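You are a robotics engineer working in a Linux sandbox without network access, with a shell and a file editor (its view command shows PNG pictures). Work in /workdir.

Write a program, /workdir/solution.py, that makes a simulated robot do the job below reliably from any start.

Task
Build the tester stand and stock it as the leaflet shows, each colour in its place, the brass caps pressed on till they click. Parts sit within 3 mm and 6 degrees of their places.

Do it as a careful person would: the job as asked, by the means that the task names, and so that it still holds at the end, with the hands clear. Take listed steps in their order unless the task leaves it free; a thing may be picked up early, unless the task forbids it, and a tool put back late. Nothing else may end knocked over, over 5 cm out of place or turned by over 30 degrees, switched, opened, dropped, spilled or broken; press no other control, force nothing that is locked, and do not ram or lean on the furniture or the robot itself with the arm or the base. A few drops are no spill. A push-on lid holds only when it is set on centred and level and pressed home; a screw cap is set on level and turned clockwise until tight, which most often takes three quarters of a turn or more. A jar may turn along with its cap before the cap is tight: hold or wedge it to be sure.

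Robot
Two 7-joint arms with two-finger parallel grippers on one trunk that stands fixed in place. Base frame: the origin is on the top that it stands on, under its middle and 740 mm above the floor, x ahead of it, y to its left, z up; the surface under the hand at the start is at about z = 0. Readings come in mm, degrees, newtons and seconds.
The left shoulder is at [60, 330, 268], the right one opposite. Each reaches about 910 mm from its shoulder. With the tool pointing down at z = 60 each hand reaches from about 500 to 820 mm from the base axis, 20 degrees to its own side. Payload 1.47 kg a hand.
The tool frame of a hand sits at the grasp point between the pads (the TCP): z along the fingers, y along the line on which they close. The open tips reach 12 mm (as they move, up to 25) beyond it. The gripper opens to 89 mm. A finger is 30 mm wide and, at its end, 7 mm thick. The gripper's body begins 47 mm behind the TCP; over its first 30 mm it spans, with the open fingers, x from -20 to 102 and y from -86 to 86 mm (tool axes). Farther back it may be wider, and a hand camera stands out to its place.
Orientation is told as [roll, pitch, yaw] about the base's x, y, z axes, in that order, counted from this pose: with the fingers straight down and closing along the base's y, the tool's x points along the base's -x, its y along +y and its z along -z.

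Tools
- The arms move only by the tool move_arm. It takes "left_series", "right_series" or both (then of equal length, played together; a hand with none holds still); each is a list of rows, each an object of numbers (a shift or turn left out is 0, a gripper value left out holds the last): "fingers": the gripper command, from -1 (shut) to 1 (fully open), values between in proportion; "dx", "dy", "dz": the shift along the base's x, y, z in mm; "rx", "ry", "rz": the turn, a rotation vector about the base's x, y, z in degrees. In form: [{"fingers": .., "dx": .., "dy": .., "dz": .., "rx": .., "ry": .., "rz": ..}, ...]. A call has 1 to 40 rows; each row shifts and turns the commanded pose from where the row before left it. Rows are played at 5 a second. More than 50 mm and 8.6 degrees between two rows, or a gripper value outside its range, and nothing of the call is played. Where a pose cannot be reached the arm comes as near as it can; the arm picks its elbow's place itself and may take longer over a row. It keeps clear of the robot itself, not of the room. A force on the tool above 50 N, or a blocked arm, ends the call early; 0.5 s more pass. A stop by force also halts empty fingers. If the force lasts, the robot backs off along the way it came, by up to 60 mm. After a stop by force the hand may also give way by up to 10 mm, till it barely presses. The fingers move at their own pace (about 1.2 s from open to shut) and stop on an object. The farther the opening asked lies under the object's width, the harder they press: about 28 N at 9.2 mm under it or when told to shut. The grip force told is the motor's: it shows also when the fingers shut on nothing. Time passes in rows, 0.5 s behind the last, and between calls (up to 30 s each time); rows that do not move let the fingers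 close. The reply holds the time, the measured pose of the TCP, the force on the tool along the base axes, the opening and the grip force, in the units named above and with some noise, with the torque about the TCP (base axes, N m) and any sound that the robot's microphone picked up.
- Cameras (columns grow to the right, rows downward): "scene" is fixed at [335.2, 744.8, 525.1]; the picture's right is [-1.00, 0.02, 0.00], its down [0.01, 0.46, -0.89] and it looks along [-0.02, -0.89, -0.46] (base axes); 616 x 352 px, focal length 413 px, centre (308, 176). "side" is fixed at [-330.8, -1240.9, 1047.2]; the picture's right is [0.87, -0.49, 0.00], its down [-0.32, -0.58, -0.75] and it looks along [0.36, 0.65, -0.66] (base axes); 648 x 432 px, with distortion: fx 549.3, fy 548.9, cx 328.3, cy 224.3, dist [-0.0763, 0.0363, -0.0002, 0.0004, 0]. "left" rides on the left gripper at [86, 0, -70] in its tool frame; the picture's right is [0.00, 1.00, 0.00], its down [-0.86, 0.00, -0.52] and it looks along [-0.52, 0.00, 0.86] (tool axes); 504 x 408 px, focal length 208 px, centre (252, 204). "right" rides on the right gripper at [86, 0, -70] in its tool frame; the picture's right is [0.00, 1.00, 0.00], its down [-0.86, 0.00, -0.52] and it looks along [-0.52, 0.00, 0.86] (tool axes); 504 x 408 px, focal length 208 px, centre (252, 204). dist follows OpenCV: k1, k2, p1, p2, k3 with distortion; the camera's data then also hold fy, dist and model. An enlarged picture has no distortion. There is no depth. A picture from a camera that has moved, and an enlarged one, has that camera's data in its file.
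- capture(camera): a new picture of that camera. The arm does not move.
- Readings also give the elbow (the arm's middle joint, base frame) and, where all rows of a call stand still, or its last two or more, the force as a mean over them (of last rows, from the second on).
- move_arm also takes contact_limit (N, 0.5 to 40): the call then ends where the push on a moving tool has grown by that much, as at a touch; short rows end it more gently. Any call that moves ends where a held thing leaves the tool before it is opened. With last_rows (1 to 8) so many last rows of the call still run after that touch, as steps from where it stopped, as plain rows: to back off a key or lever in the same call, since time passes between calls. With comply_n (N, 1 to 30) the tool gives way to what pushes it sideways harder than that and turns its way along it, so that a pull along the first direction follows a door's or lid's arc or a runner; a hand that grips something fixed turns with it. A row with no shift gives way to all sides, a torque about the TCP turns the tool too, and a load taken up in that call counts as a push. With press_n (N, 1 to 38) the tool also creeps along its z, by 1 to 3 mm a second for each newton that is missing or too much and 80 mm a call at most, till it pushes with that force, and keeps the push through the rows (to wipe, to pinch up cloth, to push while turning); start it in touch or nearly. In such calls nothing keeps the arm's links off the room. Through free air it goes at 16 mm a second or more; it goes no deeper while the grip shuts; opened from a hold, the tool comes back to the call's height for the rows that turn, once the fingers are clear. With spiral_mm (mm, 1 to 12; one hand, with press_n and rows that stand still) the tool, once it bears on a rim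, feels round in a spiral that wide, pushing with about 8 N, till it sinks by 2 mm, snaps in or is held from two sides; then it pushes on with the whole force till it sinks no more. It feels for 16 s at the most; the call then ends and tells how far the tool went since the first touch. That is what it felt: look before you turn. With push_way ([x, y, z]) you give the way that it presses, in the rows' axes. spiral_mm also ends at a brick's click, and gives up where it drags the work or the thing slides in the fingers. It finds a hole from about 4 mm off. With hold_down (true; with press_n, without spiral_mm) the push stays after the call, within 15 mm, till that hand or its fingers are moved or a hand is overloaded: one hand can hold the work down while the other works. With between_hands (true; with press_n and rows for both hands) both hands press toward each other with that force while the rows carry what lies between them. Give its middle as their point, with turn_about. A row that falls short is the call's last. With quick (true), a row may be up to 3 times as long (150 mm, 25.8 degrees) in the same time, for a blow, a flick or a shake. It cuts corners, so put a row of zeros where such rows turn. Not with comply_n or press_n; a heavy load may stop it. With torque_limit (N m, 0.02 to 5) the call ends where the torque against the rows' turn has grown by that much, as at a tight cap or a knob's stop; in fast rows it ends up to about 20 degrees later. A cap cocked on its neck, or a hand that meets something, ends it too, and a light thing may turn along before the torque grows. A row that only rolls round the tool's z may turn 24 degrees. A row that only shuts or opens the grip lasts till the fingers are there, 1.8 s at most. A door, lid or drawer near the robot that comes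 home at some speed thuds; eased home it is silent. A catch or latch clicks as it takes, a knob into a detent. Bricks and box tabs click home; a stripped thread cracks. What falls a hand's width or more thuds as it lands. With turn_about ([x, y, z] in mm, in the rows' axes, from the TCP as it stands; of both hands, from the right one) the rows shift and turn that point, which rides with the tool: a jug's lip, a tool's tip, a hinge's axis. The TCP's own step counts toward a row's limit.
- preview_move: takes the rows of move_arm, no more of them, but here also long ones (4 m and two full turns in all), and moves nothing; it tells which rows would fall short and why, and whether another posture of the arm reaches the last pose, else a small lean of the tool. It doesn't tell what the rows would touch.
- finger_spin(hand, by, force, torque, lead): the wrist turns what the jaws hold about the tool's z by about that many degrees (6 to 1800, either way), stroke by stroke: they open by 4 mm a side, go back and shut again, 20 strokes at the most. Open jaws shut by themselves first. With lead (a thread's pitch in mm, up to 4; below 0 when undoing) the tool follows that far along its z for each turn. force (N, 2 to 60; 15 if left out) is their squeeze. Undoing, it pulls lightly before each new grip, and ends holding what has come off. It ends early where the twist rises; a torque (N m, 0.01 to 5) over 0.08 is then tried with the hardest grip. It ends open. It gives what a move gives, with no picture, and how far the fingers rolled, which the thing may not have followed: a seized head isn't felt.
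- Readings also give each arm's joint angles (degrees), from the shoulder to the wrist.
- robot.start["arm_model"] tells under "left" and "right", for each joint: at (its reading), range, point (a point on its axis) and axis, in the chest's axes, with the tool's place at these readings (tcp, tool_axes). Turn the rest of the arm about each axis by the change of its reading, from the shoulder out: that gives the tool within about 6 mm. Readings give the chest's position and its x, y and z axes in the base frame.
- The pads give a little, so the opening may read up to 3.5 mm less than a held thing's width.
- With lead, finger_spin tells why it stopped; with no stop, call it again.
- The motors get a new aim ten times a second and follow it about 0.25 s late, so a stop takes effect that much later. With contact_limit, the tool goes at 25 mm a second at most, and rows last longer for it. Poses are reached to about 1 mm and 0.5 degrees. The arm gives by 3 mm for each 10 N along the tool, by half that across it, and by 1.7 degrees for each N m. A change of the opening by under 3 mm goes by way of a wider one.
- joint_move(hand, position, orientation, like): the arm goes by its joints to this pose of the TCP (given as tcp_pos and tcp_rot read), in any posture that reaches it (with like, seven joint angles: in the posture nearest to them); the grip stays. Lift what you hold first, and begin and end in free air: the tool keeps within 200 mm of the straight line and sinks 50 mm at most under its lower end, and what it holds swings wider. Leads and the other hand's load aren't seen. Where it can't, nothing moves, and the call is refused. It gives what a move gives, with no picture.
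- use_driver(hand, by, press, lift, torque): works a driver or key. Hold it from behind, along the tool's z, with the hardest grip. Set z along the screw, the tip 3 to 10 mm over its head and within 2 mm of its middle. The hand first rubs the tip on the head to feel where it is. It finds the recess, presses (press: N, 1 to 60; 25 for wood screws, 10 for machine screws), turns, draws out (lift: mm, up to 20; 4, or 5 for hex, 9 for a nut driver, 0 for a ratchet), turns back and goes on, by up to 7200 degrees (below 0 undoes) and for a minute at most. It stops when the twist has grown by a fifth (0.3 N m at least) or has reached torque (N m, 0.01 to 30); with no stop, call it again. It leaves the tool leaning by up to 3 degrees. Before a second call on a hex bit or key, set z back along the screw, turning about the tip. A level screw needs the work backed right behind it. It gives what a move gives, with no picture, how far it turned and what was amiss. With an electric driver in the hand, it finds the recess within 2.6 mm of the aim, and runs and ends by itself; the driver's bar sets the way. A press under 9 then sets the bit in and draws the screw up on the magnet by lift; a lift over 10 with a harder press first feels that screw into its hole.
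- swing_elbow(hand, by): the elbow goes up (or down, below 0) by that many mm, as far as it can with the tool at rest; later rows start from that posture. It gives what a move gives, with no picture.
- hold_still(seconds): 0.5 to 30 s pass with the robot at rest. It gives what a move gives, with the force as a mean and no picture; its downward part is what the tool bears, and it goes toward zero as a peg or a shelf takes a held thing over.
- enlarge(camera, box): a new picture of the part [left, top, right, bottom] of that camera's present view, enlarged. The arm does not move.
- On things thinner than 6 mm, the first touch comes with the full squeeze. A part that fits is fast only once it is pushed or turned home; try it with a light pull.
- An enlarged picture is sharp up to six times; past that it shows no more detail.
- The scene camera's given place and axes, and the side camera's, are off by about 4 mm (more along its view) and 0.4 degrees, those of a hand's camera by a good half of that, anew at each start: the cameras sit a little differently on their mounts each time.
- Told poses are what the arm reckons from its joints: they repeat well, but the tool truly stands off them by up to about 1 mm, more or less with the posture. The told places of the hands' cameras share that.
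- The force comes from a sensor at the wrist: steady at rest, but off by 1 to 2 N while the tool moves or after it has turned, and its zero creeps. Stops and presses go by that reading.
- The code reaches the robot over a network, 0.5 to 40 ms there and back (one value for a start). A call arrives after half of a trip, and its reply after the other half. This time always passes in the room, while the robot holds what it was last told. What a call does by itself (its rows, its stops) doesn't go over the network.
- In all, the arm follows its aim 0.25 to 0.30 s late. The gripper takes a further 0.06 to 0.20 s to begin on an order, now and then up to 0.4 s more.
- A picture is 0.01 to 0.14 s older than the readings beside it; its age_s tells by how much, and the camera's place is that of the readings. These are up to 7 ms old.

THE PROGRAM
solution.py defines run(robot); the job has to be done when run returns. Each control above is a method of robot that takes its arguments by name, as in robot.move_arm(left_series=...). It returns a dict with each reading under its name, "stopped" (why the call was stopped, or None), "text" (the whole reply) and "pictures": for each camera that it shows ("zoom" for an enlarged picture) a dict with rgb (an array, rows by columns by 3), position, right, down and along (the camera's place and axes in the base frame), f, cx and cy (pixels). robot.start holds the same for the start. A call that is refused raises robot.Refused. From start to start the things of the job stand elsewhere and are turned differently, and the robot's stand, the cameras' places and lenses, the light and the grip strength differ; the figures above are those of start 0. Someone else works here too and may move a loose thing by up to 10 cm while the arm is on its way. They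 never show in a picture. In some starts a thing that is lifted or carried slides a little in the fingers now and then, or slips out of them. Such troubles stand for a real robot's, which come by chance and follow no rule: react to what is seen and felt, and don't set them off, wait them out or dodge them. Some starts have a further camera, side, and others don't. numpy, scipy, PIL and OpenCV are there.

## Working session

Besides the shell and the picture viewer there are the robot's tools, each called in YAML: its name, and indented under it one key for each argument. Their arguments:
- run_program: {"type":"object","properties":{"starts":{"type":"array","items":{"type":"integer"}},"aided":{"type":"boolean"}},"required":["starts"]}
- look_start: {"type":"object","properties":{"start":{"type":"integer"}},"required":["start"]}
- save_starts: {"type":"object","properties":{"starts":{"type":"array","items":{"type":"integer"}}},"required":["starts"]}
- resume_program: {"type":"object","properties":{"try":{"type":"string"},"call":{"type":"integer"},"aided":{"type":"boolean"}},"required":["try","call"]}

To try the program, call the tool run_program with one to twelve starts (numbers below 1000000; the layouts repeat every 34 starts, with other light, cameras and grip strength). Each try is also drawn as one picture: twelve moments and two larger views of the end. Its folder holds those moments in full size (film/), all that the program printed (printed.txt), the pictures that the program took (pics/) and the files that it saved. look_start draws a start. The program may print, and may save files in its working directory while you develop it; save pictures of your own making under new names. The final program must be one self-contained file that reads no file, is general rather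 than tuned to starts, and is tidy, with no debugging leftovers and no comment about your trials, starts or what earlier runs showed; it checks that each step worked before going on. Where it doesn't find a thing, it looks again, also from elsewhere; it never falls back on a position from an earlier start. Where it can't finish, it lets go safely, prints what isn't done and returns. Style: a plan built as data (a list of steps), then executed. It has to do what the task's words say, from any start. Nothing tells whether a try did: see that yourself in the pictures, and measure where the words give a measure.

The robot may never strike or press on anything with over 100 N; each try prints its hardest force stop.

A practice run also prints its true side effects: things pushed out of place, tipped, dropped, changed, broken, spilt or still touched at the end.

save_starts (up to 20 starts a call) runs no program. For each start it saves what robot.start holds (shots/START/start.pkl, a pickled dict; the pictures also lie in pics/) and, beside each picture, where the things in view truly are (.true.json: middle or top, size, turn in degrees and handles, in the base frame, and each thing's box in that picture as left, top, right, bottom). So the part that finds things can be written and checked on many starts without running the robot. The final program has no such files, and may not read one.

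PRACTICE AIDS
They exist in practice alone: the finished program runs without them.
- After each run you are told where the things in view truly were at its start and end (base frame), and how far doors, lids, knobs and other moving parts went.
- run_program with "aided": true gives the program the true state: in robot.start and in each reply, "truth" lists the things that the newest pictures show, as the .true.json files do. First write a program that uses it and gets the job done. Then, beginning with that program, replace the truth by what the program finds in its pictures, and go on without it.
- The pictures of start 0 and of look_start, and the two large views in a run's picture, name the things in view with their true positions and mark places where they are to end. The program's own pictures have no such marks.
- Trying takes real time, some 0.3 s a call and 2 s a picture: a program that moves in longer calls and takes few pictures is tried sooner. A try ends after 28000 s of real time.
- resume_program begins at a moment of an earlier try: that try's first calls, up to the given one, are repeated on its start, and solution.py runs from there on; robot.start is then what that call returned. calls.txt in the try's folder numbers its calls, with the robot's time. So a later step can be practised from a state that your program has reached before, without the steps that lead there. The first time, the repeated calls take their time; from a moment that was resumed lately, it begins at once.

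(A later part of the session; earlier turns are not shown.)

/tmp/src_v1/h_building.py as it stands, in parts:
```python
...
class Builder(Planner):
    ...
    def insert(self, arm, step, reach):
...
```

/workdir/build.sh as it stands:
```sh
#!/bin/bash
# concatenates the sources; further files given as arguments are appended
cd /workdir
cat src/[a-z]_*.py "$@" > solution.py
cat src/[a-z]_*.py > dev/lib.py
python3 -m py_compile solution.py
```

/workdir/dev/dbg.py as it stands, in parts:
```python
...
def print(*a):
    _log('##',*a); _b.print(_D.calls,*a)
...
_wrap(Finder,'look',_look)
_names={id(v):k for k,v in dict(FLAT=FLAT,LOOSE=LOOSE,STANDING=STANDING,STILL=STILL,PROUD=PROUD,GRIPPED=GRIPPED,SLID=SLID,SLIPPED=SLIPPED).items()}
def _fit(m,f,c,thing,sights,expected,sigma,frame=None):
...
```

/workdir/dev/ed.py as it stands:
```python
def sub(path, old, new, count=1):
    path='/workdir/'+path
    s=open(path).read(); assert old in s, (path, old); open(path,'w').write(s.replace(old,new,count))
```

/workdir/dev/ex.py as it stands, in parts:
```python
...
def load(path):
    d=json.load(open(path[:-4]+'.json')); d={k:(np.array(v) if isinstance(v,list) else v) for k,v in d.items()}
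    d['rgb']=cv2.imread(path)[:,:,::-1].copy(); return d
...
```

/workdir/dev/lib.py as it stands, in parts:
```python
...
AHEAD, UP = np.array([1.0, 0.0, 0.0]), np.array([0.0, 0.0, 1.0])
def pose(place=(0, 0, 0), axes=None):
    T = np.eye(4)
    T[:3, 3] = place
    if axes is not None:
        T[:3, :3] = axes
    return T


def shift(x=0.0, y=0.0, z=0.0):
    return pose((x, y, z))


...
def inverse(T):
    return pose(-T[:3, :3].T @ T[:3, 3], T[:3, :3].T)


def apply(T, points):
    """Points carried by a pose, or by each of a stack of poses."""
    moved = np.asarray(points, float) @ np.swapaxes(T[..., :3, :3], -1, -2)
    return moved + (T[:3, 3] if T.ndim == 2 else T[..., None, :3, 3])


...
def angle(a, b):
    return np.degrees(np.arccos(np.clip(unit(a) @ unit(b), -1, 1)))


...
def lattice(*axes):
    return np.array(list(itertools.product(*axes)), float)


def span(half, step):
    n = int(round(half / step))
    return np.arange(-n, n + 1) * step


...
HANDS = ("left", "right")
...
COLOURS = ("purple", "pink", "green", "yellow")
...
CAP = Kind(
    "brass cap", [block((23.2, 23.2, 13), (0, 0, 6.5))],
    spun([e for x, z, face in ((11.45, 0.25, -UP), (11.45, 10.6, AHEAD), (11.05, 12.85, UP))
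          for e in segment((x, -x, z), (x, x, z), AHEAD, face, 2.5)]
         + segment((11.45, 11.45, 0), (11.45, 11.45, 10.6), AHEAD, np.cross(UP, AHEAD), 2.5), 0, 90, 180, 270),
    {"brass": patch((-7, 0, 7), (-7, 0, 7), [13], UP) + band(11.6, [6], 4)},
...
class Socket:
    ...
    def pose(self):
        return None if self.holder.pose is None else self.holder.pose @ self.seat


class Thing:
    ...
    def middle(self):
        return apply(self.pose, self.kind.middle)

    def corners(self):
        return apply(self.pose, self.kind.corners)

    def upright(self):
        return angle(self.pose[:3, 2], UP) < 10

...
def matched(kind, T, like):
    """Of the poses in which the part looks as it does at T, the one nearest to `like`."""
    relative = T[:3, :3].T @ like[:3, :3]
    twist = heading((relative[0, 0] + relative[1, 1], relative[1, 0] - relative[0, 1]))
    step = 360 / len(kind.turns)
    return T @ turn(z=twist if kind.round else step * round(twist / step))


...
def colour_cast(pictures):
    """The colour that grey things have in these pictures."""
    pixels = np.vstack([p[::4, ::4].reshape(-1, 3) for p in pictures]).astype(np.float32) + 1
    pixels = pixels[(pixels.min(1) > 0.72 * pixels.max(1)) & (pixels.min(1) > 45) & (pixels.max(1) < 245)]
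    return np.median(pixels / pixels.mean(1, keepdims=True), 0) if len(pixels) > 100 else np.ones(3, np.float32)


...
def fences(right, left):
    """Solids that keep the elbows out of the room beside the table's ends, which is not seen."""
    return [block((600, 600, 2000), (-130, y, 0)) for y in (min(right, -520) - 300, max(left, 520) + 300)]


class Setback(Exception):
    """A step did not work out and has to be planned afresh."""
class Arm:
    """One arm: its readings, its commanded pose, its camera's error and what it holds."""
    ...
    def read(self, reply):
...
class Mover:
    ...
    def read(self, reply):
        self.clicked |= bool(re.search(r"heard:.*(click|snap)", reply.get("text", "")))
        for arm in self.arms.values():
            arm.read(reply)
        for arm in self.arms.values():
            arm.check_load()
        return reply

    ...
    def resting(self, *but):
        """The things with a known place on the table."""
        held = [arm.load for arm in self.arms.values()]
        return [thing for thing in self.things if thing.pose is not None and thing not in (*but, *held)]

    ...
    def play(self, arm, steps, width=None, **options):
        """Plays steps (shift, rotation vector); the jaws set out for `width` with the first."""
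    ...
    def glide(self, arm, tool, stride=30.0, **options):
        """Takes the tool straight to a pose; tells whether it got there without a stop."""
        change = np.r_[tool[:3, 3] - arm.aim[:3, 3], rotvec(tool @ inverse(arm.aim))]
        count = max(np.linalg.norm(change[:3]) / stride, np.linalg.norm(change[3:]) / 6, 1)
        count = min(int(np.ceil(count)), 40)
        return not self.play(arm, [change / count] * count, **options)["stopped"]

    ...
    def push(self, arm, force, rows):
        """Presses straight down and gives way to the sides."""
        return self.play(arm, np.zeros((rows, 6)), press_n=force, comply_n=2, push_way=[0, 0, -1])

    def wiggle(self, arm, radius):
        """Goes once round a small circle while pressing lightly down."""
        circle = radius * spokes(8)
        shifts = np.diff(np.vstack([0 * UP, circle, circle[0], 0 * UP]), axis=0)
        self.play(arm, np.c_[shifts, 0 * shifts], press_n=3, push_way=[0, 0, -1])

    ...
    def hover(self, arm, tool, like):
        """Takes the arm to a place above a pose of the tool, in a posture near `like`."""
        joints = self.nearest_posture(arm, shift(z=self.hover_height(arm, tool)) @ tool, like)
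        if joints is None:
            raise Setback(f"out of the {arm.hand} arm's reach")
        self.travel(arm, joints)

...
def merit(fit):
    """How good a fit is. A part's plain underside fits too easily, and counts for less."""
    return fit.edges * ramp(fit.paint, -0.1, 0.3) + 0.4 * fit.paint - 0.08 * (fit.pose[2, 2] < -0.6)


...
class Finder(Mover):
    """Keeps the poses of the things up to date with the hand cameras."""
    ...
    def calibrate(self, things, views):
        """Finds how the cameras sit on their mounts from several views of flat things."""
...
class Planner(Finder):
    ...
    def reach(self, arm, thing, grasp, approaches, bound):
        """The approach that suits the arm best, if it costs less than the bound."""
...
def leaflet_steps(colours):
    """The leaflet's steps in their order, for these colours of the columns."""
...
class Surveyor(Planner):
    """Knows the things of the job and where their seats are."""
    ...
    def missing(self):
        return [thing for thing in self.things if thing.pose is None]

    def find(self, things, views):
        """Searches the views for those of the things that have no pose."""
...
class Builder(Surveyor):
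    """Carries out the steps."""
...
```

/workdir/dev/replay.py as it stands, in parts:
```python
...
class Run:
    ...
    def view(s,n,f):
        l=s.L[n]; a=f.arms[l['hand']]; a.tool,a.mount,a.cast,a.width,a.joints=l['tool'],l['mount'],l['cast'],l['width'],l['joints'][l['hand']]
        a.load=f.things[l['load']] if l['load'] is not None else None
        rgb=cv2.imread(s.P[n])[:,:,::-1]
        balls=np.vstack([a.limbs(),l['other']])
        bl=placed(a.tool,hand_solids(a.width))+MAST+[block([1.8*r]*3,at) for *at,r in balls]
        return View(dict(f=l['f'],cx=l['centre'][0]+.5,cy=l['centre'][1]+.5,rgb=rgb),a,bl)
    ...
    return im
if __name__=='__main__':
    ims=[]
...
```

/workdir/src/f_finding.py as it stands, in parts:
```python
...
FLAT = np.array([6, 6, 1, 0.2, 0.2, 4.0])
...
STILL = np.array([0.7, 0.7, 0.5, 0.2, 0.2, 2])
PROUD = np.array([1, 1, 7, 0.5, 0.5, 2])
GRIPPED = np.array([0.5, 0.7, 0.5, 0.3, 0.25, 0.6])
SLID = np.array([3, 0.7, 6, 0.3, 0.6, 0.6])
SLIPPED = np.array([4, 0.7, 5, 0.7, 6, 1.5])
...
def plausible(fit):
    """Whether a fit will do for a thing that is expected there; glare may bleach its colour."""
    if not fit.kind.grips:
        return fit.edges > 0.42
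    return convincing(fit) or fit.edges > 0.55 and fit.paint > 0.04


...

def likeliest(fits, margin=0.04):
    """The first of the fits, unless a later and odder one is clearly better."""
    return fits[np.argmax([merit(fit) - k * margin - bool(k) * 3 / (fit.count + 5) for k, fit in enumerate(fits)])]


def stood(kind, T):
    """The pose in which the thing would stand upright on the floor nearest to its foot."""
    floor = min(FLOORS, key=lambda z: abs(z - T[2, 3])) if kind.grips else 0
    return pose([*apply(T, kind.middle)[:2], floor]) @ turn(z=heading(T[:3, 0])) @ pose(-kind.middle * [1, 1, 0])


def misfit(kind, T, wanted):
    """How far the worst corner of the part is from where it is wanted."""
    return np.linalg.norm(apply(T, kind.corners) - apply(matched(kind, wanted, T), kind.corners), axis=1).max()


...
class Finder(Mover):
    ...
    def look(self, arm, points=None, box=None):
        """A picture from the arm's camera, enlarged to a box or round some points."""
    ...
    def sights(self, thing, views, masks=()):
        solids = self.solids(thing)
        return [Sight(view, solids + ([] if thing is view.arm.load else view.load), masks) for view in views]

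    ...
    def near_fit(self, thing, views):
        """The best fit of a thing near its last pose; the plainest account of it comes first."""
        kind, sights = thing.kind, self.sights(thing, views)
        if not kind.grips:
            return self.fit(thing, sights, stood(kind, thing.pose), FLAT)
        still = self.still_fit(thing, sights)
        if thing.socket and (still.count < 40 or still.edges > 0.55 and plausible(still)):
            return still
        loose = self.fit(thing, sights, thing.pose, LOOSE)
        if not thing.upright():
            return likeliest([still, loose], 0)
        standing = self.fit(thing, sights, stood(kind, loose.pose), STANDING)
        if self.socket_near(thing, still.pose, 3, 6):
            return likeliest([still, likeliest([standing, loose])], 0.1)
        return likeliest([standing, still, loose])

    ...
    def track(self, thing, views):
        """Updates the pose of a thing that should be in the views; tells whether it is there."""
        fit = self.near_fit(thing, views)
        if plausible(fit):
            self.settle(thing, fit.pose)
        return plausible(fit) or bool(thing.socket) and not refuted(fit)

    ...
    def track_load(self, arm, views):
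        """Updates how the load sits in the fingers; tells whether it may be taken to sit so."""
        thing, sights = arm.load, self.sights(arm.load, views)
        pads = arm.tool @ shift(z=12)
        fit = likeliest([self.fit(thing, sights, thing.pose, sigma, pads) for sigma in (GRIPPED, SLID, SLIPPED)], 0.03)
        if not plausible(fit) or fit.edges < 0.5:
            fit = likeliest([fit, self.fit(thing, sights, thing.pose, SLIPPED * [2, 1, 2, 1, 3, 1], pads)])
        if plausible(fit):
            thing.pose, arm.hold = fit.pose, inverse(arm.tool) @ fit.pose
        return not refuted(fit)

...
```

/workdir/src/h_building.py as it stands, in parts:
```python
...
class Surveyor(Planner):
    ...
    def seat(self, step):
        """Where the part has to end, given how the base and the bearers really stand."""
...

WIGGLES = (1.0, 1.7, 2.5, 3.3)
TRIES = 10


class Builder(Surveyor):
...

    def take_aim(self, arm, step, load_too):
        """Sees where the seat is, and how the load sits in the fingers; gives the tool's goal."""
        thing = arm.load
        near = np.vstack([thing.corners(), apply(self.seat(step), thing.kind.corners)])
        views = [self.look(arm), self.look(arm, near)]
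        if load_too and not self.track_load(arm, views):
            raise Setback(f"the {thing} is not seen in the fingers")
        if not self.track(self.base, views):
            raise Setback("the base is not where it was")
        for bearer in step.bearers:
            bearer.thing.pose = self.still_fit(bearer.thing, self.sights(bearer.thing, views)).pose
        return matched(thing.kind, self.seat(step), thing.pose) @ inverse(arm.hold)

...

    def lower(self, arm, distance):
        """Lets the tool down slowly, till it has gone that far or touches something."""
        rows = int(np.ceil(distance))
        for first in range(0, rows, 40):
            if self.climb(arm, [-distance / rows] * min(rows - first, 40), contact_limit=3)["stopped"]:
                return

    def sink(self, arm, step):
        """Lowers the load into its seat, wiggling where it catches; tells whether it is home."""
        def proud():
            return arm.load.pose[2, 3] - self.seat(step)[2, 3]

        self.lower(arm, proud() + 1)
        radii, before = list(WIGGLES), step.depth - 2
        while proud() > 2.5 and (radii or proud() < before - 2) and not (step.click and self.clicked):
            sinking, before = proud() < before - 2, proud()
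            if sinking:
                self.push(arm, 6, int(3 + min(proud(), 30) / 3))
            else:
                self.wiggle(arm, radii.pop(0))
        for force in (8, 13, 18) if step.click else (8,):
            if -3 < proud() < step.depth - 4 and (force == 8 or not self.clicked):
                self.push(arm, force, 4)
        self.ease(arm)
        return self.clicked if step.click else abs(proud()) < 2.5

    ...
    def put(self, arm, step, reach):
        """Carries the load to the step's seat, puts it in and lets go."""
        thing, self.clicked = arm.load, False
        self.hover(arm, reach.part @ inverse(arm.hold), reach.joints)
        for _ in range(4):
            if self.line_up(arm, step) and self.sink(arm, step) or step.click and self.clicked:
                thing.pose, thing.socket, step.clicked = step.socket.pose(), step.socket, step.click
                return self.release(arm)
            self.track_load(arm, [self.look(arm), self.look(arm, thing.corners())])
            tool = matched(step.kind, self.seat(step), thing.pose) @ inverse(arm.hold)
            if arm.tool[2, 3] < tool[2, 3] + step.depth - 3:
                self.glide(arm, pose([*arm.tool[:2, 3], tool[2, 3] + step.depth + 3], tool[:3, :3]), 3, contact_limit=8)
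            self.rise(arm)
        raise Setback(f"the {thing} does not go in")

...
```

```bash
cd /workdir && cat > dev/t19.py <<'E'
from replay import *
import time
class Rb:
    def __init__(s): pass
def survey(run):
    R=Run(run); ks=sorted(R.L)[:8]
    b=Surveyor.__new__(Surveyor)
    old=Finder.__init__
    def init(self,robot):
        self.arms={h:Arm(h) for h in HANDS}; self.keep_out=[]; self.random=np.random.default_rng(int(os.environ.get('SEED',0)))
    Finder.__init__=init; Surveyor.__init__(b,None); Finder.__init__=old
    views=[]
    for n in ks:
        R.L[n]['load']=None; R.L[n]['mount']=np.eye(4); views.append(R.view(n,b))
    for arm in b.arms.values(): arm.cast=colour_cast([v.rgb for v in views if v.arm is arm])
    sc={}; os_=b.search
    def search(th,v):
        f=os_(th,v); sc[th]=f; return f
    b.search=search
    t=time.time()
    for count in (1,4):
        b.find(b.things[:count],views); b.calibrate([b.base,b.rack,b.board],views)
    b.find(b.parts,views)
    print(run,'%.0fs'%(time.time()-t),'missing',[str(t) for t in b.missing()],'pinned',sum(bool(t.socket) for t in b.parts),
      *['| %s %s t%d %d/%d'%(str(th)[:9],th.middle().round().astype(int).tolist(),angle(th.pose[:3,2],UP),100*sc[th].edges,100*sc[th].paint) for th in b.parts if th.pose is not None and (th.kind is CAP or not th.upright() or merit(sc[th])<0.7)],flush=True)
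    return b,views
import os
if __name__=='__main__':
    for r in sys.argv[1:]:
        try: survey(r)
        except Exception as e: print(r,'ERR',repr(e))
E
cd dev; (python t19.py 022_start14 022_start2 022_start13 022_start15 013_start0 013_start3 013_start7 > /tmp/a.txt 2>&1 &) ; python t19.py 013_start8 013_start10 013_start11 013_start12 012_start1/ 012_start4 012_start5 012_start6 012_start9 > /tmp/b.txt 2>&1; sleep 5; cat /tmp/a.txt /tmp/b.txt
```

```text
013_start8 ERR FileNotFoundError(2, 'No such file or directory')
013_start10 ERR FileNotFoundError(2, 'No such file or directory')
013_start11 ERR FileNotFoundError(2, 'No such file or directory')
013_start12 ERR FileNotFoundError(2, 'No such file or directory')
012_start1/ ERR FileNotFoundError(2, 'No such file or directory')
012_start4 ERR FileNotFoundError(2, 'No such file or directory')
012_start5 ERR FileNotFoundError(2, 'No such file or directory')
012_start6 ERR FileNotFoundError(2, 'No such file or directory')
012_start9 ERR FileNotFoundError(2, 'No such file or directory')
```

```bash
cd /workdir; sleep 100; cat /tmp/a.txt; ls runs/*/looks.pkl | tr '\n' ' '; ls runs/013_start8 runs/013_start8/pics | head -30 | tr '\n' ' '
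```

```text
022_start14 61s missing [] pinned 9 | yellow cr [418, 43, 24] t16 64/90 | brass cap [413, -65, 7] t0 73/95 | brass cap [200, 57, 14] t24 61/87
022_start2 47s missing [] pinned 9 | brass cap [330, 382, 7] t0 81/93 | brass cap [288, 309, 11] t14 72/92
runs/015_start13/looks.pkl runs/015_start14/looks.pkl runs/015_start15/looks.pkl runs/015_start2/looks.pkl runs/016_start13/looks.pkl runs/016_start14/looks.pkl runs/016_start15/looks.pkl runs/016_start2/looks.pkl runs/019_start14/looks.pkl runs/020_start13/looks.pkl runs/020_start14/looks.pkl runs/020_start15/looks.pkl runs/020_start2/looks.pkl runs/022_start13/looks.pkl runs/022_start14/looks.pkl runs/022_start15/looks.pkl runs/022_start2/looks.pkl runs/013_start8: calls.txt film film.png log.txt pics printed.txt solution.py survey.pkl  runs/013_start8/pics: 000_left.json 000_left.png 000_right.json 000_right.png 000_scene.json 000_scene.png 000_side.json 000_side.png 005_scene.json 005_scene.png 007_zoom.json 007_zoom.png 010_zoom.json 010_zoom.png 013_zoom.json 013_zoom.png 015_zoom.json 015_zoom.png 020_zoom.json 
```

```bash
cd /workdir; awk '$1>=700 && $1<=724' runs/022_start15/log.txt | grep -E "base|post|##" | cut -c1-150; awk '$1>=556 && $1<=594' runs/022_start15/log.txt | grep -E "PICK|search|##|EXAM|swing" | cut -c1-150 | head -24; cat /tmp/a.txt | head -4 | tail -2;  python dev/replay.py 022_start15 702 703 706 722 723 725
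```

```text
 703 1098   fit base [702, 703] 62/83 n200 FLAT [ 0.6  0.7 -0.1 -0.  -0.   0.1] 
 703 1098   fit forked post [702, 703] 64/68 n119 STILL [ 0.  -0.4 -0.1 -0.  -0.   0. ] 
 706 1100   fit base [705, 706] 44/83 n110 FLAT [ 1.8 -1.4  0.3  0.   0.1  1.6] 
 706 1100   fit forked post [705, 706] 41/71 n77 STILL [-0.5 -1.1 -0.1  0.1 -0.  -0.4] 
 720 1117   fit base [719, 720] 58/83 n198 FLAT [-1.8  1.3 -0.   0.  -0.  -1.5] 
 720 1117   fit forked post [719, 720] 65/70 n127 STILL [-0.3 -0.2  0.1  0.  -0.1 -0.5] 
 723 1120   fit base [722, 723] 39/83 n105 FLAT [ 1.4 -1.4 -0.2 -0.  -0.   1.1] BAD
 723 1120 ## brass cap at +110 mm: the base is not where it was
 556  845 PICK brass cap [ 500. -124.    7.] tilt 0 left 0.3 w23.2 lean 0 to [350.  90. 229.] tilt 0
 557  851   swing l [43, 35, 4, 77, -3, 69, -134] [ 501. -124.  178.] dq 2
 564  866 ## brass cap at -110 mm: the brass cap slipped out of the fingers
 567  869   search brass cap ('84/90 n71', [473.0, 37.0, 5.0], 2) 
 568  873   swing l [6, -24, -7, 121, 27, 90, -103] [390. 226. 370.] dq 2
 570  878   swing l [11, -26, 4, 124, -25, 98, 119] [358. 366. 353.] dq 2
 572  881   swing l [52, -12, 7, 111, -24, 98, 123] [323.  87. 357.] dq 3
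 574  885   swing l [-29, -10, -1, 65, 0, 80, 0] [463. 562. 704.] dq 1
 575  889   swing r [16, 31, -95, 85, 21, 127, 159] [ 279. -607.  381.] dq 1
 577  894   swing r [-4, -9, -27, 106, 18, 119, -64] [ 333. -409.  366.] dq 1
 578  896   swing r [-8, -23, -5, 115, 14, 115, -147] [ 302. -327.  382.] dq 3
 580  903   swing r [20, -20, 4, 111, -11, 118, 156] [ 298. -276.  388.] dq 1
 582  904   swing r [60, -42, 6, 128, -25, 108, 114] [ 234. -197.  392.] dq 5
 584  908   swing r [-28, -10, -2, 65, 0, 80, 0] [ 462. -563.  705.] dq 2
 585  911   swing l [-9, 1, 21, 96, 1, 73, 50] [573. 222. 364.] dq 19
 586  912   swing l [30, 11, 1, 112, 0, 57, 76] [502.  67. 176.] dq 0
 588  916   swing l [-49, -6, 81, 116, 6, 65, 165] [445.  66. 237.] dq 1
 590  922   swing l [43, 6, -4, 109, 1, 66, -96] [445.   9. 237.] dq 7
 592  924   swing l [34, 17, 2, 104, -1, 59, -8] [501.   9. 177.] dq 2
 593  924   search brass cap ('56/94 n361', [473.0, 38.0, 7.0], 2) 
 593  924 EXAMINED brass cap ([473.0, 38.0, 7.0], 0)
 593  924 PICK brass cap [473.  38.   7.] tilt 0 left 0.7 w23.2 lean 8 to [350.  90. 229.] tilt 0
 594  930   swing l [34, 18, 3, 107, -6, 62, 154] [475.  33. 140.] dq 3
022_start14 61s missing [] pinned 9 | yellow cr [418, 43, 24] t16 64/90 | brass cap [413, -65, 7] t0 73/95 | brass cap [200, 57, 14] t24 61/87
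022_start2 47s missing [] pinned 9 | brass cap [330, 382, 7] t0 81/93 | brass cap [288, 309, 11] t14 72/92Traceback (most recent call last):
  File "/workdir/dev/replay.py", line 39, in <module>
    n=int(a); f=R.finder(R.after(n)); l=R.L[n]; l2=R.L[R.after(n)]
                         ~~~~~~~^^^
  File "/workdir/dev/replay.py", line 23, in after
    ks=sorted(s.L); i=ks.index(n)
                      ~~~~~~~~^^^
ValueError: 725 is not in list
```

```bash
cd /workdir; python dev/replay.py 022_start15 702 705 722; cat /tmp/a.txt | tail -5 | cut -c1-300
```

```text
022_start14 61s missing [] pinned 9 | yellow cr [418, 43, 24] t16 64/90 | brass cap [413, -65, 7] t0 73/95 | brass cap [200, 57, 14] t24 61/87
022_start2 47s missing [] pinned 9 | brass cap [330, 382, 7] t0 81/93 | brass cap [288, 309, 11] t14 72/92
```

View /workdir/m.png

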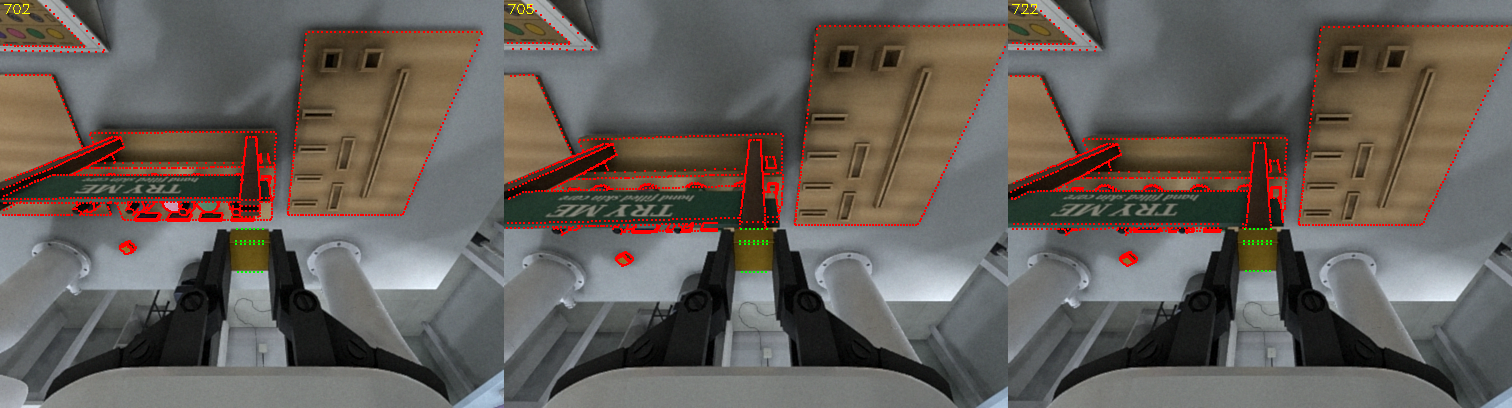

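```bash
cd /workdir && python - <<'E'
import sys; sys.path.insert(0,'dev')
from ed import sub
sub('src/f_finding.py','''PROUD = np.array(''','''FIRM = np.array([1, 1, 0.7, 0.2, 0.2, 0.3])
SWAYED = np.array([0.8, 0.8, 0.3, 0.4, 0.4, 1.5])
PROUD = np.array(''')
sub('src/f_finding.py','''            return self.fit(thing, sights, stood(kind, thing.pose), FLAT)
''','''            return likeliest([self.fit(thing, sights, stood(kind, thing.pose), sigma) for sigma in (FIRM, FLAT)], 0.05)
''')
sub('src/f_finding.py','''        return fit.edges > 0.42
''','''        return fit.edges > 0.36
''')
sub('src/h_building.py','''WIGGLES = (1.0, 1.7, 2.5, 3.3)
''','''WIGGLES = (1.0, 1.7, 2.5, 3.3)
PECKS = sorted(lattice(span(1.8, 0.9), span(0.7, 0.7), [0]), key=lambda spot: np.linalg.norm(spot * [1, 1.5, 0]))[1:]
''')
old=open('src/h_building.py').read()
a=old.index('    def take_aim('); b=old.index('    def lower(')
new='''    def glance(self, arm, step):
        """A wide and a close view of the load and its seat."""
        near = np.vstack([arm.load.corners(), apply(self.seat(step), step.kind.corners)])
        return [self.look(arm), self.look(arm, near)]

    def take_aim(self, arm, step, views):
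        """Sees where the seat is; gives the tool's goal."""
        if not self.track(self.base, views[-2:]):
            raise Setback("the base is not where it was")
        for bearer in (under.thing for under in step.bearers):
            fit = self.fit(bearer, self.sights(bearer, views), bearer.pose, SWAYED, bearer.pose)
            if fit.edges > 0.4:
                bearer.pose = fit.pose
        return matched(step.kind, self.seat(step), arm.load.pose) @ inverse(arm.hold)

    def line_up(self, arm, step, slid):
        """Brings the load, which may have slid, to just above its seat; tells whether the way was free."""
        views = self.glance(arm, step)
        if slid and not self.track_load(arm, views):
            raise Setback(f"the {arm.load} is not seen in the fingers")
        if not self.glide(arm, shift(z=step.depth + 5) @ self.take_aim(arm, step, views), contact_limit=5):
            return False
        tool = self.take_aim(arm, step, views + self.glance(arm, step))
        for _ in range(3):
            if misfit(step.kind, shift(z=arm.tool[2, 3] - tool[2, 3]) @ tool @ arm.hold, arm.load.pose) < 0.6:
                break
            self.glide(arm, shift(z=step.depth + 4) @ tool @ inverse(arm.tool) @ arm.aim, contact_limit=5)
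        return True

'''
open('src/h_building.py','w').write(old[:a]+new+old[b:])
sub('src/h_building.py','''        """Lowers the load into its seat, wiggling where it catches; tells whether it is home."""
''','''        """Lowers the load into its seat and tells whether it is home.

        Where it catches it is wiggled; over bearers, which would sway along, it is set on anew.
        """
''')
sub('src/h_building.py','''        self.lower(arm, proud() + 1)
        radii, before = list(WIGGLES), step.depth - 2
        while proud() > 2.5 and (radii or proud() < before - 2) and not (step.click and self.clicked):
            sinking, before = proud() < before - 2, proud()
            if sinking:
                self.push(arm, 6, int(3 + min(proud(), 30) / 3))
            else:
                self.wiggle(arm, radii.pop(0))
''','''        first = arm.aim
        self.lower(arm, proud() + 1)
        remedies, before = list(PECKS if step.bearers else WIGGLES), step.depth - 2
        while proud() > 2.5 and (remedies or proud() < before - 2) and not (step.click and self.clicked):
            sinking, before = proud() < before - 2, proud()
            if sinking:
                self.push(arm, 6, int(3 + min(proud(), 30) / 3))
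            elif step.bearers:
                spot = apply(first, remedies.pop(0)) - arm.aim[:3, 3]
                self.play(arm, np.c_[[2.5 * UP, spot * [1, 1, 0]], np.zeros((2, 3))])
                self.lower(arm, proud() + 1)
            else:
                self.wiggle(arm, remedies.pop(0))
''')
sub('src/h_building.py','''        thing, self.clicked = arm.load, False
        self.hover(arm, reach.part @ inverse(arm.hold), reach.joints)
        for _ in range(4):
            if self.line_up(arm, step) and self.sink(arm, step) or step.click and self.clicked:
''','''        thing, taken, self.clicked = arm.load, arm.hold, False
        self.hover(arm, reach.part @ inverse(arm.hold), reach.joints)
        for slid in (True, True, False, True):
            if not slid:
                arm.hold, thing.pose = taken, arm.tool @ taken
            if self.line_up(arm, step, slid) and self.sink(arm, step) or step.click and self.clicked:
''')
sub('src/f_finding.py','''def likeliest(fits, margin=0.04):
    """The first of the fits, unless a later and odder one is clearly better."""
    return fits[np.argmax([merit(fit) - k * margin - bool(k) * 3 / (fit.count + 5) for k, fit in enumerate(fits)])]
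''','''def likeliest(fits, margin=0.04, score=merit):
    """The first of the fits, unless a later and odder one is clearly better."""
    return fits[np.argmax([score(fit) - k * margin - bool(k) * 3 / (fit.count + 5) for k, fit in enumerate(fits)])]
''')
sub('src/f_finding.py','''        fit = likeliest([self.fit(thing, sights, thing.pose, sigma, pads) for sigma in (GRIPPED, SLID, SLIPPED)], 0.03)
        if not plausible(fit) or fit.edges < 0.5:
            fit = likeliest([fit, self.fit(thing, sights, thing.pose, SLIPPED * [2, 1, 2, 1, 3, 1], pads)])
''','''        fits = [self.fit(thing, sights, thing.pose, sigma, pads) for sigma in (GRIPPED, SLID, SLIPPED)]
        if not any(plausible(fit) and fit.edges > 0.5 for fit in fits):
            fits.append(self.fit(thing, sights, thing.pose, SLIPPED * [2, 1, 2, 1, 3, 1], pads))
        fit = likeliest(fits, 0.03, lambda fit: fit.edges + 0.15 * fit.paint)
''')
sub('dev/dbg.py','STILL=STILL,','STILL=STILL,FIRM=FIRM,SWAYED=SWAYED,')
E
./build.sh; cat /tmp/a.txt | cut -c1-250; ps aux | grep t19 | head -2; cat dev/mock.py | head -70
```

```text
022_start14 61s missing [] pinned 9 | yellow cr [418, 43, 24] t16 64/90 | brass cap [413, -65, 7] t0 73/95 | brass cap [200, 57, 14] t24 61/87
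022_start2 47s missing [] pinned 9 | brass cap [330, 382, 7] t0 81/93 | brass cap [288, 309, 11] t14 72/92
022_start13 54s missing [] pinned 9 | purple cr [270, 316, 25] t18 62/95 | brass cap [286, 220, 16] t0 77/93 | brass cap [378, 206, 16] t0 74/95
agent     6595  0.0  0.0   4320  2668 ?        S    05:59   0:00 grep t19
"""Truth-based stand-in for the robot and the vision: tests planning and flow."""
import sys,pickle,time,glob; sys.path[:0]=['/workdir/dev','/workdir']
import lib
from lib import *
np.set_printoptions(suppress=True,precision=1,linewidth=200)
K={k.name:k for k in (LEAFLET,BASE,RACK,BOARD,CHEEK,POST,SIGN,PLATE,SHELF,BOTTLE,JAR,CAP)}
class Mock:
    class Refused(Exception): pass
    def __init__(s,n):
        s.start=pickle.load(open(f'/workdir/shots/{n}/start.pkl','rb')); s.st=dict(s.start); s.st['stopped']=None; s.st['text']=''; s.n=0; s.b=None; s.expect=0; s.drop=None
    def set(s,h,q,text=''):
        T=link_poses(h,q)[-1]
        s.st[h+'_tcp_pos']=T[:3,3].tolist(); s.st[h+'_tcp_rot']=Rotation.from_matrix((T@DOWN)[:3,:3]).as_euler('xyz',degrees=True).tolist(); s.st[h+'_joint angles']=list(q); s.n+=1
        if s.b and s.b.arms[h].load:
            a=s.b.arms[h]; s.b.truth[a.load]=T@a.hold
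            if s.drop and s.drop(a): s.st[h+'_width']=0
        return dict(s.st,text=text)
    def joint_move(s,hand,position,orientation,like): return s.set(hand,np.array(like))
    def capture(s,camera): s.n+=1; return dict(pictures={camera:s.start['pictures'][camera]})
    def enlarge(s,camera,box): s.n+=1; return dict(pictures={'zoom':s.start['pictures'][camera]})
    def move_arm(s,left_series=None,right_series=None,**o):
        h='left' if left_series else 'right'; q=np.array(s.st[h+'_joint angles']); T=link_poses(h,q)[-1]
        rows=left_series or right_series; assert len(rows)<=40
        for r in rows:
            d=np.array([r.get(k,0) for k in('dx','dy','dz','rx','ry','rz')]); assert np.linalg.norm(d[:3])<=50 and np.linalg.norm(d[3:])<=8.6
            T=pose(T[:3,3]+d[:3],(turn(*d[3:])@T)[:3,:3])
            if 'fingers' in r: s.st[h+'_width']=max((r['fingers']+1)/2*OPEN,s.expect if r['fingers']==-1 else 0)
        if np.abs([[r.get(k,0) for k in('dx','dy','dz','rx','ry','rz')] for r in rows]).max()>0:
            Q=postures(h,T,0.5)
            if len(Q): q=Q[np.argmin(((Q-q)**2).sum(1))]
            else: print('UNREACHABLE')
        return s.set(h,q,'heard: snap' if 'press_n' in o else '')
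def world(n): return [(K[k],c,T) for k,c,T,*_ in pickle.load(open(f'/workdir/dev/world{n}.pkl','rb'))]
class B(Builder):
    verbose=False
    def __init__(s,n):
        r=Mock(n); super().__init__(r); r.b=s; s.truth={}; s.moves=[]; W=world(n)
        for t in s.things:
            k=[i for i,w in enumerate(W) if w[0] is t.kind and w[1]==t.colour][0]; s.truth[t]=W.pop(k)[2]
    def known(s):
        for t in s.things: s.settle(t,s.truth[t])
        sides=[t.middle()[1] for t in s.resting()]; s.keep_out=fences(min(sides)-120,max(sides)+120)
        steps=leaflet_steps(COLOURS)
        for st,so in zip(steps,s.seats): st.socket=so
        return steps
    def look(s,arm,*a,**k): s.robot.n+=1; return View(arm.wide,arm,[])
    def sights(s,*a): return []
    def search(s,th,views): return None if s.truth[th] is None else Fit(th.kind,s.truth[th],.7,.9,100)
    def fit(s,th,sights,T,sigma,frame=None):
        W=s.truth[th]
        if W is not None and misfit(th.kind,T,W)<3*sigma[:3].max()+1.5: return Fit(th.kind,matched(th.kind,W,T),.7,.9,100)
        return Fit(th.kind,T,.1,.1,100)
    def calibrate(s,*a): pass
    def read_leaflet(s,*a): return COLOURS
    def pick(s,ch,wary):
        s.robot.expect=ch.grasp.width; th=ch.thing
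        s.moves.append('%s %s%.1f w%g t%d>%d'%(th,ch.arm.hand[0],ch.cost,ch.grasp.width,angle(th.pose[:3,2],UP),angle(ch.place.part[:3,2],UP)))
        if s.verbose: print(s.moves[-1])
        super().pick(ch,wary)
    def scatter(s,th,at,rng,spread=45,rest=None):
        """a random resting pose on the table, the board, the rack or the base, near `at`"""
        sides=[np.eye(4),turn(180,0,0),turn(90,0,0),turn(0,90,0)]
        P={CHEEK:[.1,0,.8,.1],SHELF:[.7,.15,.15,0],BOTTLE:[.1,0,.9,0],JAR:[.35,.25,.4,0],PLATE:[0,0,1,0],POST:[0,0,1,0],SIGN:[0,0,1,0],CAP:[.4,.35,.25,0]}[th.kind]
        rest=sides[rng.choice(4,p=P) if rest is None else rest]
        for i in range(3000):
            p=np.r_[at[:2]+rng.normal(size=2)*(spread+i/20),0]; fl=[]
            for o in s.things[:4]:
                if o.kind is not LEAFLET and (np.abs(apply(inverse(s.truth[o]),p))[:2]<o.kind.corners.max(0)[:2]).all(): p[2]=o.kind.solids[0].half[2]*2
            T=pose(p)@turn(z=rng.uniform(0,360))@laid(th.kind,rest)
            sol=[x for o in s.things if o is not th and s.truth[o] is not None for x in placed(s.truth[o],o.kind.solids)]+MAST+FEET+[rod(100,0,300)._replace(pose=shift(*SHOULDER[h][:2],150)) for h in HANDS]
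```

```bash
cd /workdir && pkill -f t19.py; cat dev/res.py; sed -n 70,200p dev/mock.py; head -3 runs/022_start13/calls.txt; sed -n '500,506p' runs/022_start13/calls.txt | cut -c1-150
```

```text
# ---- development: carry on from a logged look
def resumed(robot, run, n):
    import glob, types
    L={l['n']:l for l in _pickle.load(open(glob.glob(f'/workdir/runs/{run}')[0]+'/looks.pkl','rb'))}
    start=dict(robot.start); start['pictures']={h:robot.capture(camera=h)['pictures'][h] for h in HANDS}
    robot.start=start
    b=Builder(robot); l=L[n]
    for t,(k,c,T,h) in zip(b.things,l['things']): t.pose=T; t.holder=b.base if h else None
    for m in sorted(L):
        if m<=n: a=b.arms[L[m]['hand']]; a.mount,a.cast=L[m]['mount'],L[m]['cast']
    a=b.arms[l['hand']]
    if l['load'] is not None: a.load=b.things[l['load']]; a.hold=inverse(l['tool'])@a.load.pose; a.load.pose=a.tool@a.hold
    b.keep_out=fences(-760,520)
    return b,a
            sol=[x for o in s.things if o is not th and s.truth[o] is not None for x in placed(s.truth[o],o.kind.solids)]+MAST+FEET+[rod(100,0,300)._replace(pose=shift(*SHOULDER[h][:2],150)) for h in HANDS]
            if room(carried(shift(z=.6)@T,th.kind.balls),sol)>0.3: return T
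if __name__=='__main__':
    for a in sys.argv[1:]:
        n,seed=map(int,a.split(':')); b=B(n); rng=np.random.default_rng(seed); t=time.process_time(); out=[]
        def drop(arm):
            if seed and rng.random()<0.012 and arm.load.kind is not SIGN:
                b.truth[arm.load]=b.scatter(arm.load,arm.tool[:3,3],rng); return True
        b.robot.drop=drop; lib.Builder=lambda r:b; lib.print=lambda *x: out.append(' '.join(map(str,x)))
        lib.run(b.robot); print(a,b.robot.n,'calls %.0fs'%(time.process_time()-t),len(b.moves),'moves',out,flush=True)
1 0.1 s capture
2 0.1 s capture
3 3.6 s joint_move
500 824.2 s move_arm
501 826.0 s move_arm
502 826.0 s capture
503 826.0 s enlarge
504 830.0 s joint_move
505 831.7 s joint_move
506 831.7 s capture
```

```bash
cd /workdir && cat > dev/res.py <<'E'

# ---- development: carry on from a logged look
def _resumed(b):
    run,n=open('/workdir/dev/res.txt').read().split()[:2]; n=int(n)
    L={l['n']:l for l in _pickle.load(open(f'/workdir/runs/{run}/looks.pkl','rb'))}
    l=L[min(m for m in L if m>=n)]
    for t,(k,c,T,h) in zip(b.things,l['things']): t.pose=T; t.socket=None if h is None else b.sockets[h]
    for m in sorted(L):
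        if m<=n: a=b.arms[L[m]['hand']]; a.mount,a.cast=L[m]['mount'],L[m]['cast']
    sides=[t.middle()[1] for t in b.resting()]; b.keep_out=fences(min(sides)-120,max(sides)+120)
    for t in b.resting(): t.doubtful=not t.upright()
    steps=leaflet_steps(COLOURS)
    for st,so in zip(steps,b.seats): st.socket=so
    return steps
Builder.survey=_resumed
E
python dev/mock.py 2:0 13:3 2>&1 | tail -3; echo "022_start13 503" > dev/res.txt; ./build.sh dev/dbg.py dev/res.py; awk '$1>=484 && $1<=504' runs/022_start13/log.txt | grep -E "PICK|SINK|EXAM" | cut -c1-120;  sed -n '488,492p' runs/022_start13/calls.txt
```

```text
2:0 510 calls 12s 20 moves ['The stand is built and stocked.']
13:3 574 calls 9s 22 moves ['shelf at +0 mm: the shelf slipped out of the fingers', 'The stand is built and stocked.']
 500  823 SINK header sign at +0 mm True proud -0.2 calls 4 at [-1.1  1.9 -0.3  0.4 -0.  -0.1]
 504  826 PICK brass cap [378. 206.  16.] tilt 0 right 0.4 w23.2 lean 0 to [351. -10. 229.] tilt 0
488 800.4 s capture
489 800.4 s enlarge
490 803.3 s move_arm
491 803.3 s capture
492 803.3 s enlarge
```

resume_program:
  try: "022_start13"
  call: 503
  aided: true

```text
start 13: the program ran to its end; ended at 1815 s after 786 calls; force stops 2, the hardest at 70 N; side effects: none; picture: runs/023_start13/film.png
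truly, at the start (base frame, mm): tester stand base middle [280.0, -120.0, 13.0], turned -90.0 degrees; shelf cheek middle [240.0, -395.0, 49.0], turned -90.0 degrees; forked post middle [460.0, -395.0, 120.0], turned -90.0 degrees; shelf cheek middle [325.0, -395.0, 49.0], turned -90.0 degrees; forked post middle [460.0, -340.0, 120.0], turned -90.0 degrees; bottle shelf middle [222.0, -618.0, 10.0], turned 167.0 degrees; header sign middle [345.0, -450.0, 35.0], turned 0.0 degrees; purple serum tester middle [448.0, -35.0, 48.0], turned -140.0 degrees; purple cream tester middle [271.0, 315.0, 25.0], turned -169.0 degrees; purple name plate middle [335.0, -337.0, 26.0], turned -90.0 degrees; pink serum tester middle [360.0, 281.0, 57.0], turned -26.0 degrees; pink cream tester middle [381.0, 355.0, 20.0], turned -22.0 degrees; pink name plate middle [225.0, -337.0, 26.0], turned -90.0 degrees; green serum tester middle [237.0, 199.0, 57.0], turned -26.0 degrees; green cream tester middle [131.0, 125.0, 20.0], turned 148.0 degrees; green name plate middle [390.0, -337.0, 26.0], turned -90.0 degrees
truly, at the end (base frame, mm): tester stand base middle [280.0, -120.0, 13.0], turned -90.0 degrees; shelf cheek middle [306.0, -252.0, 50.0], turned 90.0 degrees; forked post middle [350.0, -10.0, 121.0], turned 90.0 degrees; shelf cheek middle [306.0, 12.0, 50.0], turned 90.0 degrees; forked post middle [378.0, -211.0, 67.0], turned -108.0 degrees; bottle shelf middle [307.0, -119.0, 80.0], turned -90.0 degrees; header sign middle [447.0, -136.0, 2.0], turned 105.0 degrees; purple serum tester middle [307.0, -26.0, 123.0], turned -133.0 degrees; purple cream tester middle [248.0, -27.0, 30.0], turned 35.0 degrees; purple name plate middle [208.0, -27.0, 27.0], turned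 89.0 degrees; pink serum tester middle [307.0, -88.0, 123.0], turned 98.0 degrees; pink cream tester middle [248.0, -89.0, 30.0], turned 150.0 degrees; green serum tester middle [307.0, -150.0, 123.0], turned -124.0 degrees; green cream tester middle [248.0, -151.0, 30.0], turned 27.0 degrees; green name plate middle [208.0, -151.0, 27.0], turned -90.0 degrees; yellow serum tester middle [307.0, -212.0, 123.0], turned -165.0 degrees
82 brass cap at +110 mm: the brass cap does not go in
151 brass cap at +110 mm: the brass cap does not go in
222 brass cap at +110 mm: the brass cap does not go in
309 brass cap at +110 mm: the brass cap does not go in
381 brass cap at +110 mm: the brass cap does not go in
454 brass cap at +110 mm: the brass cap does not go in
542 brass cap at +110 mm: the brass cap does not go in
612 brass cap at +110 mm: the brass cap does not go in
681 brass cap at +110 mm: the brass cap does not go in
773 brass cap at +110 mm: the brass cap does not go in
786 Not done: brass cap at +110 mm
```

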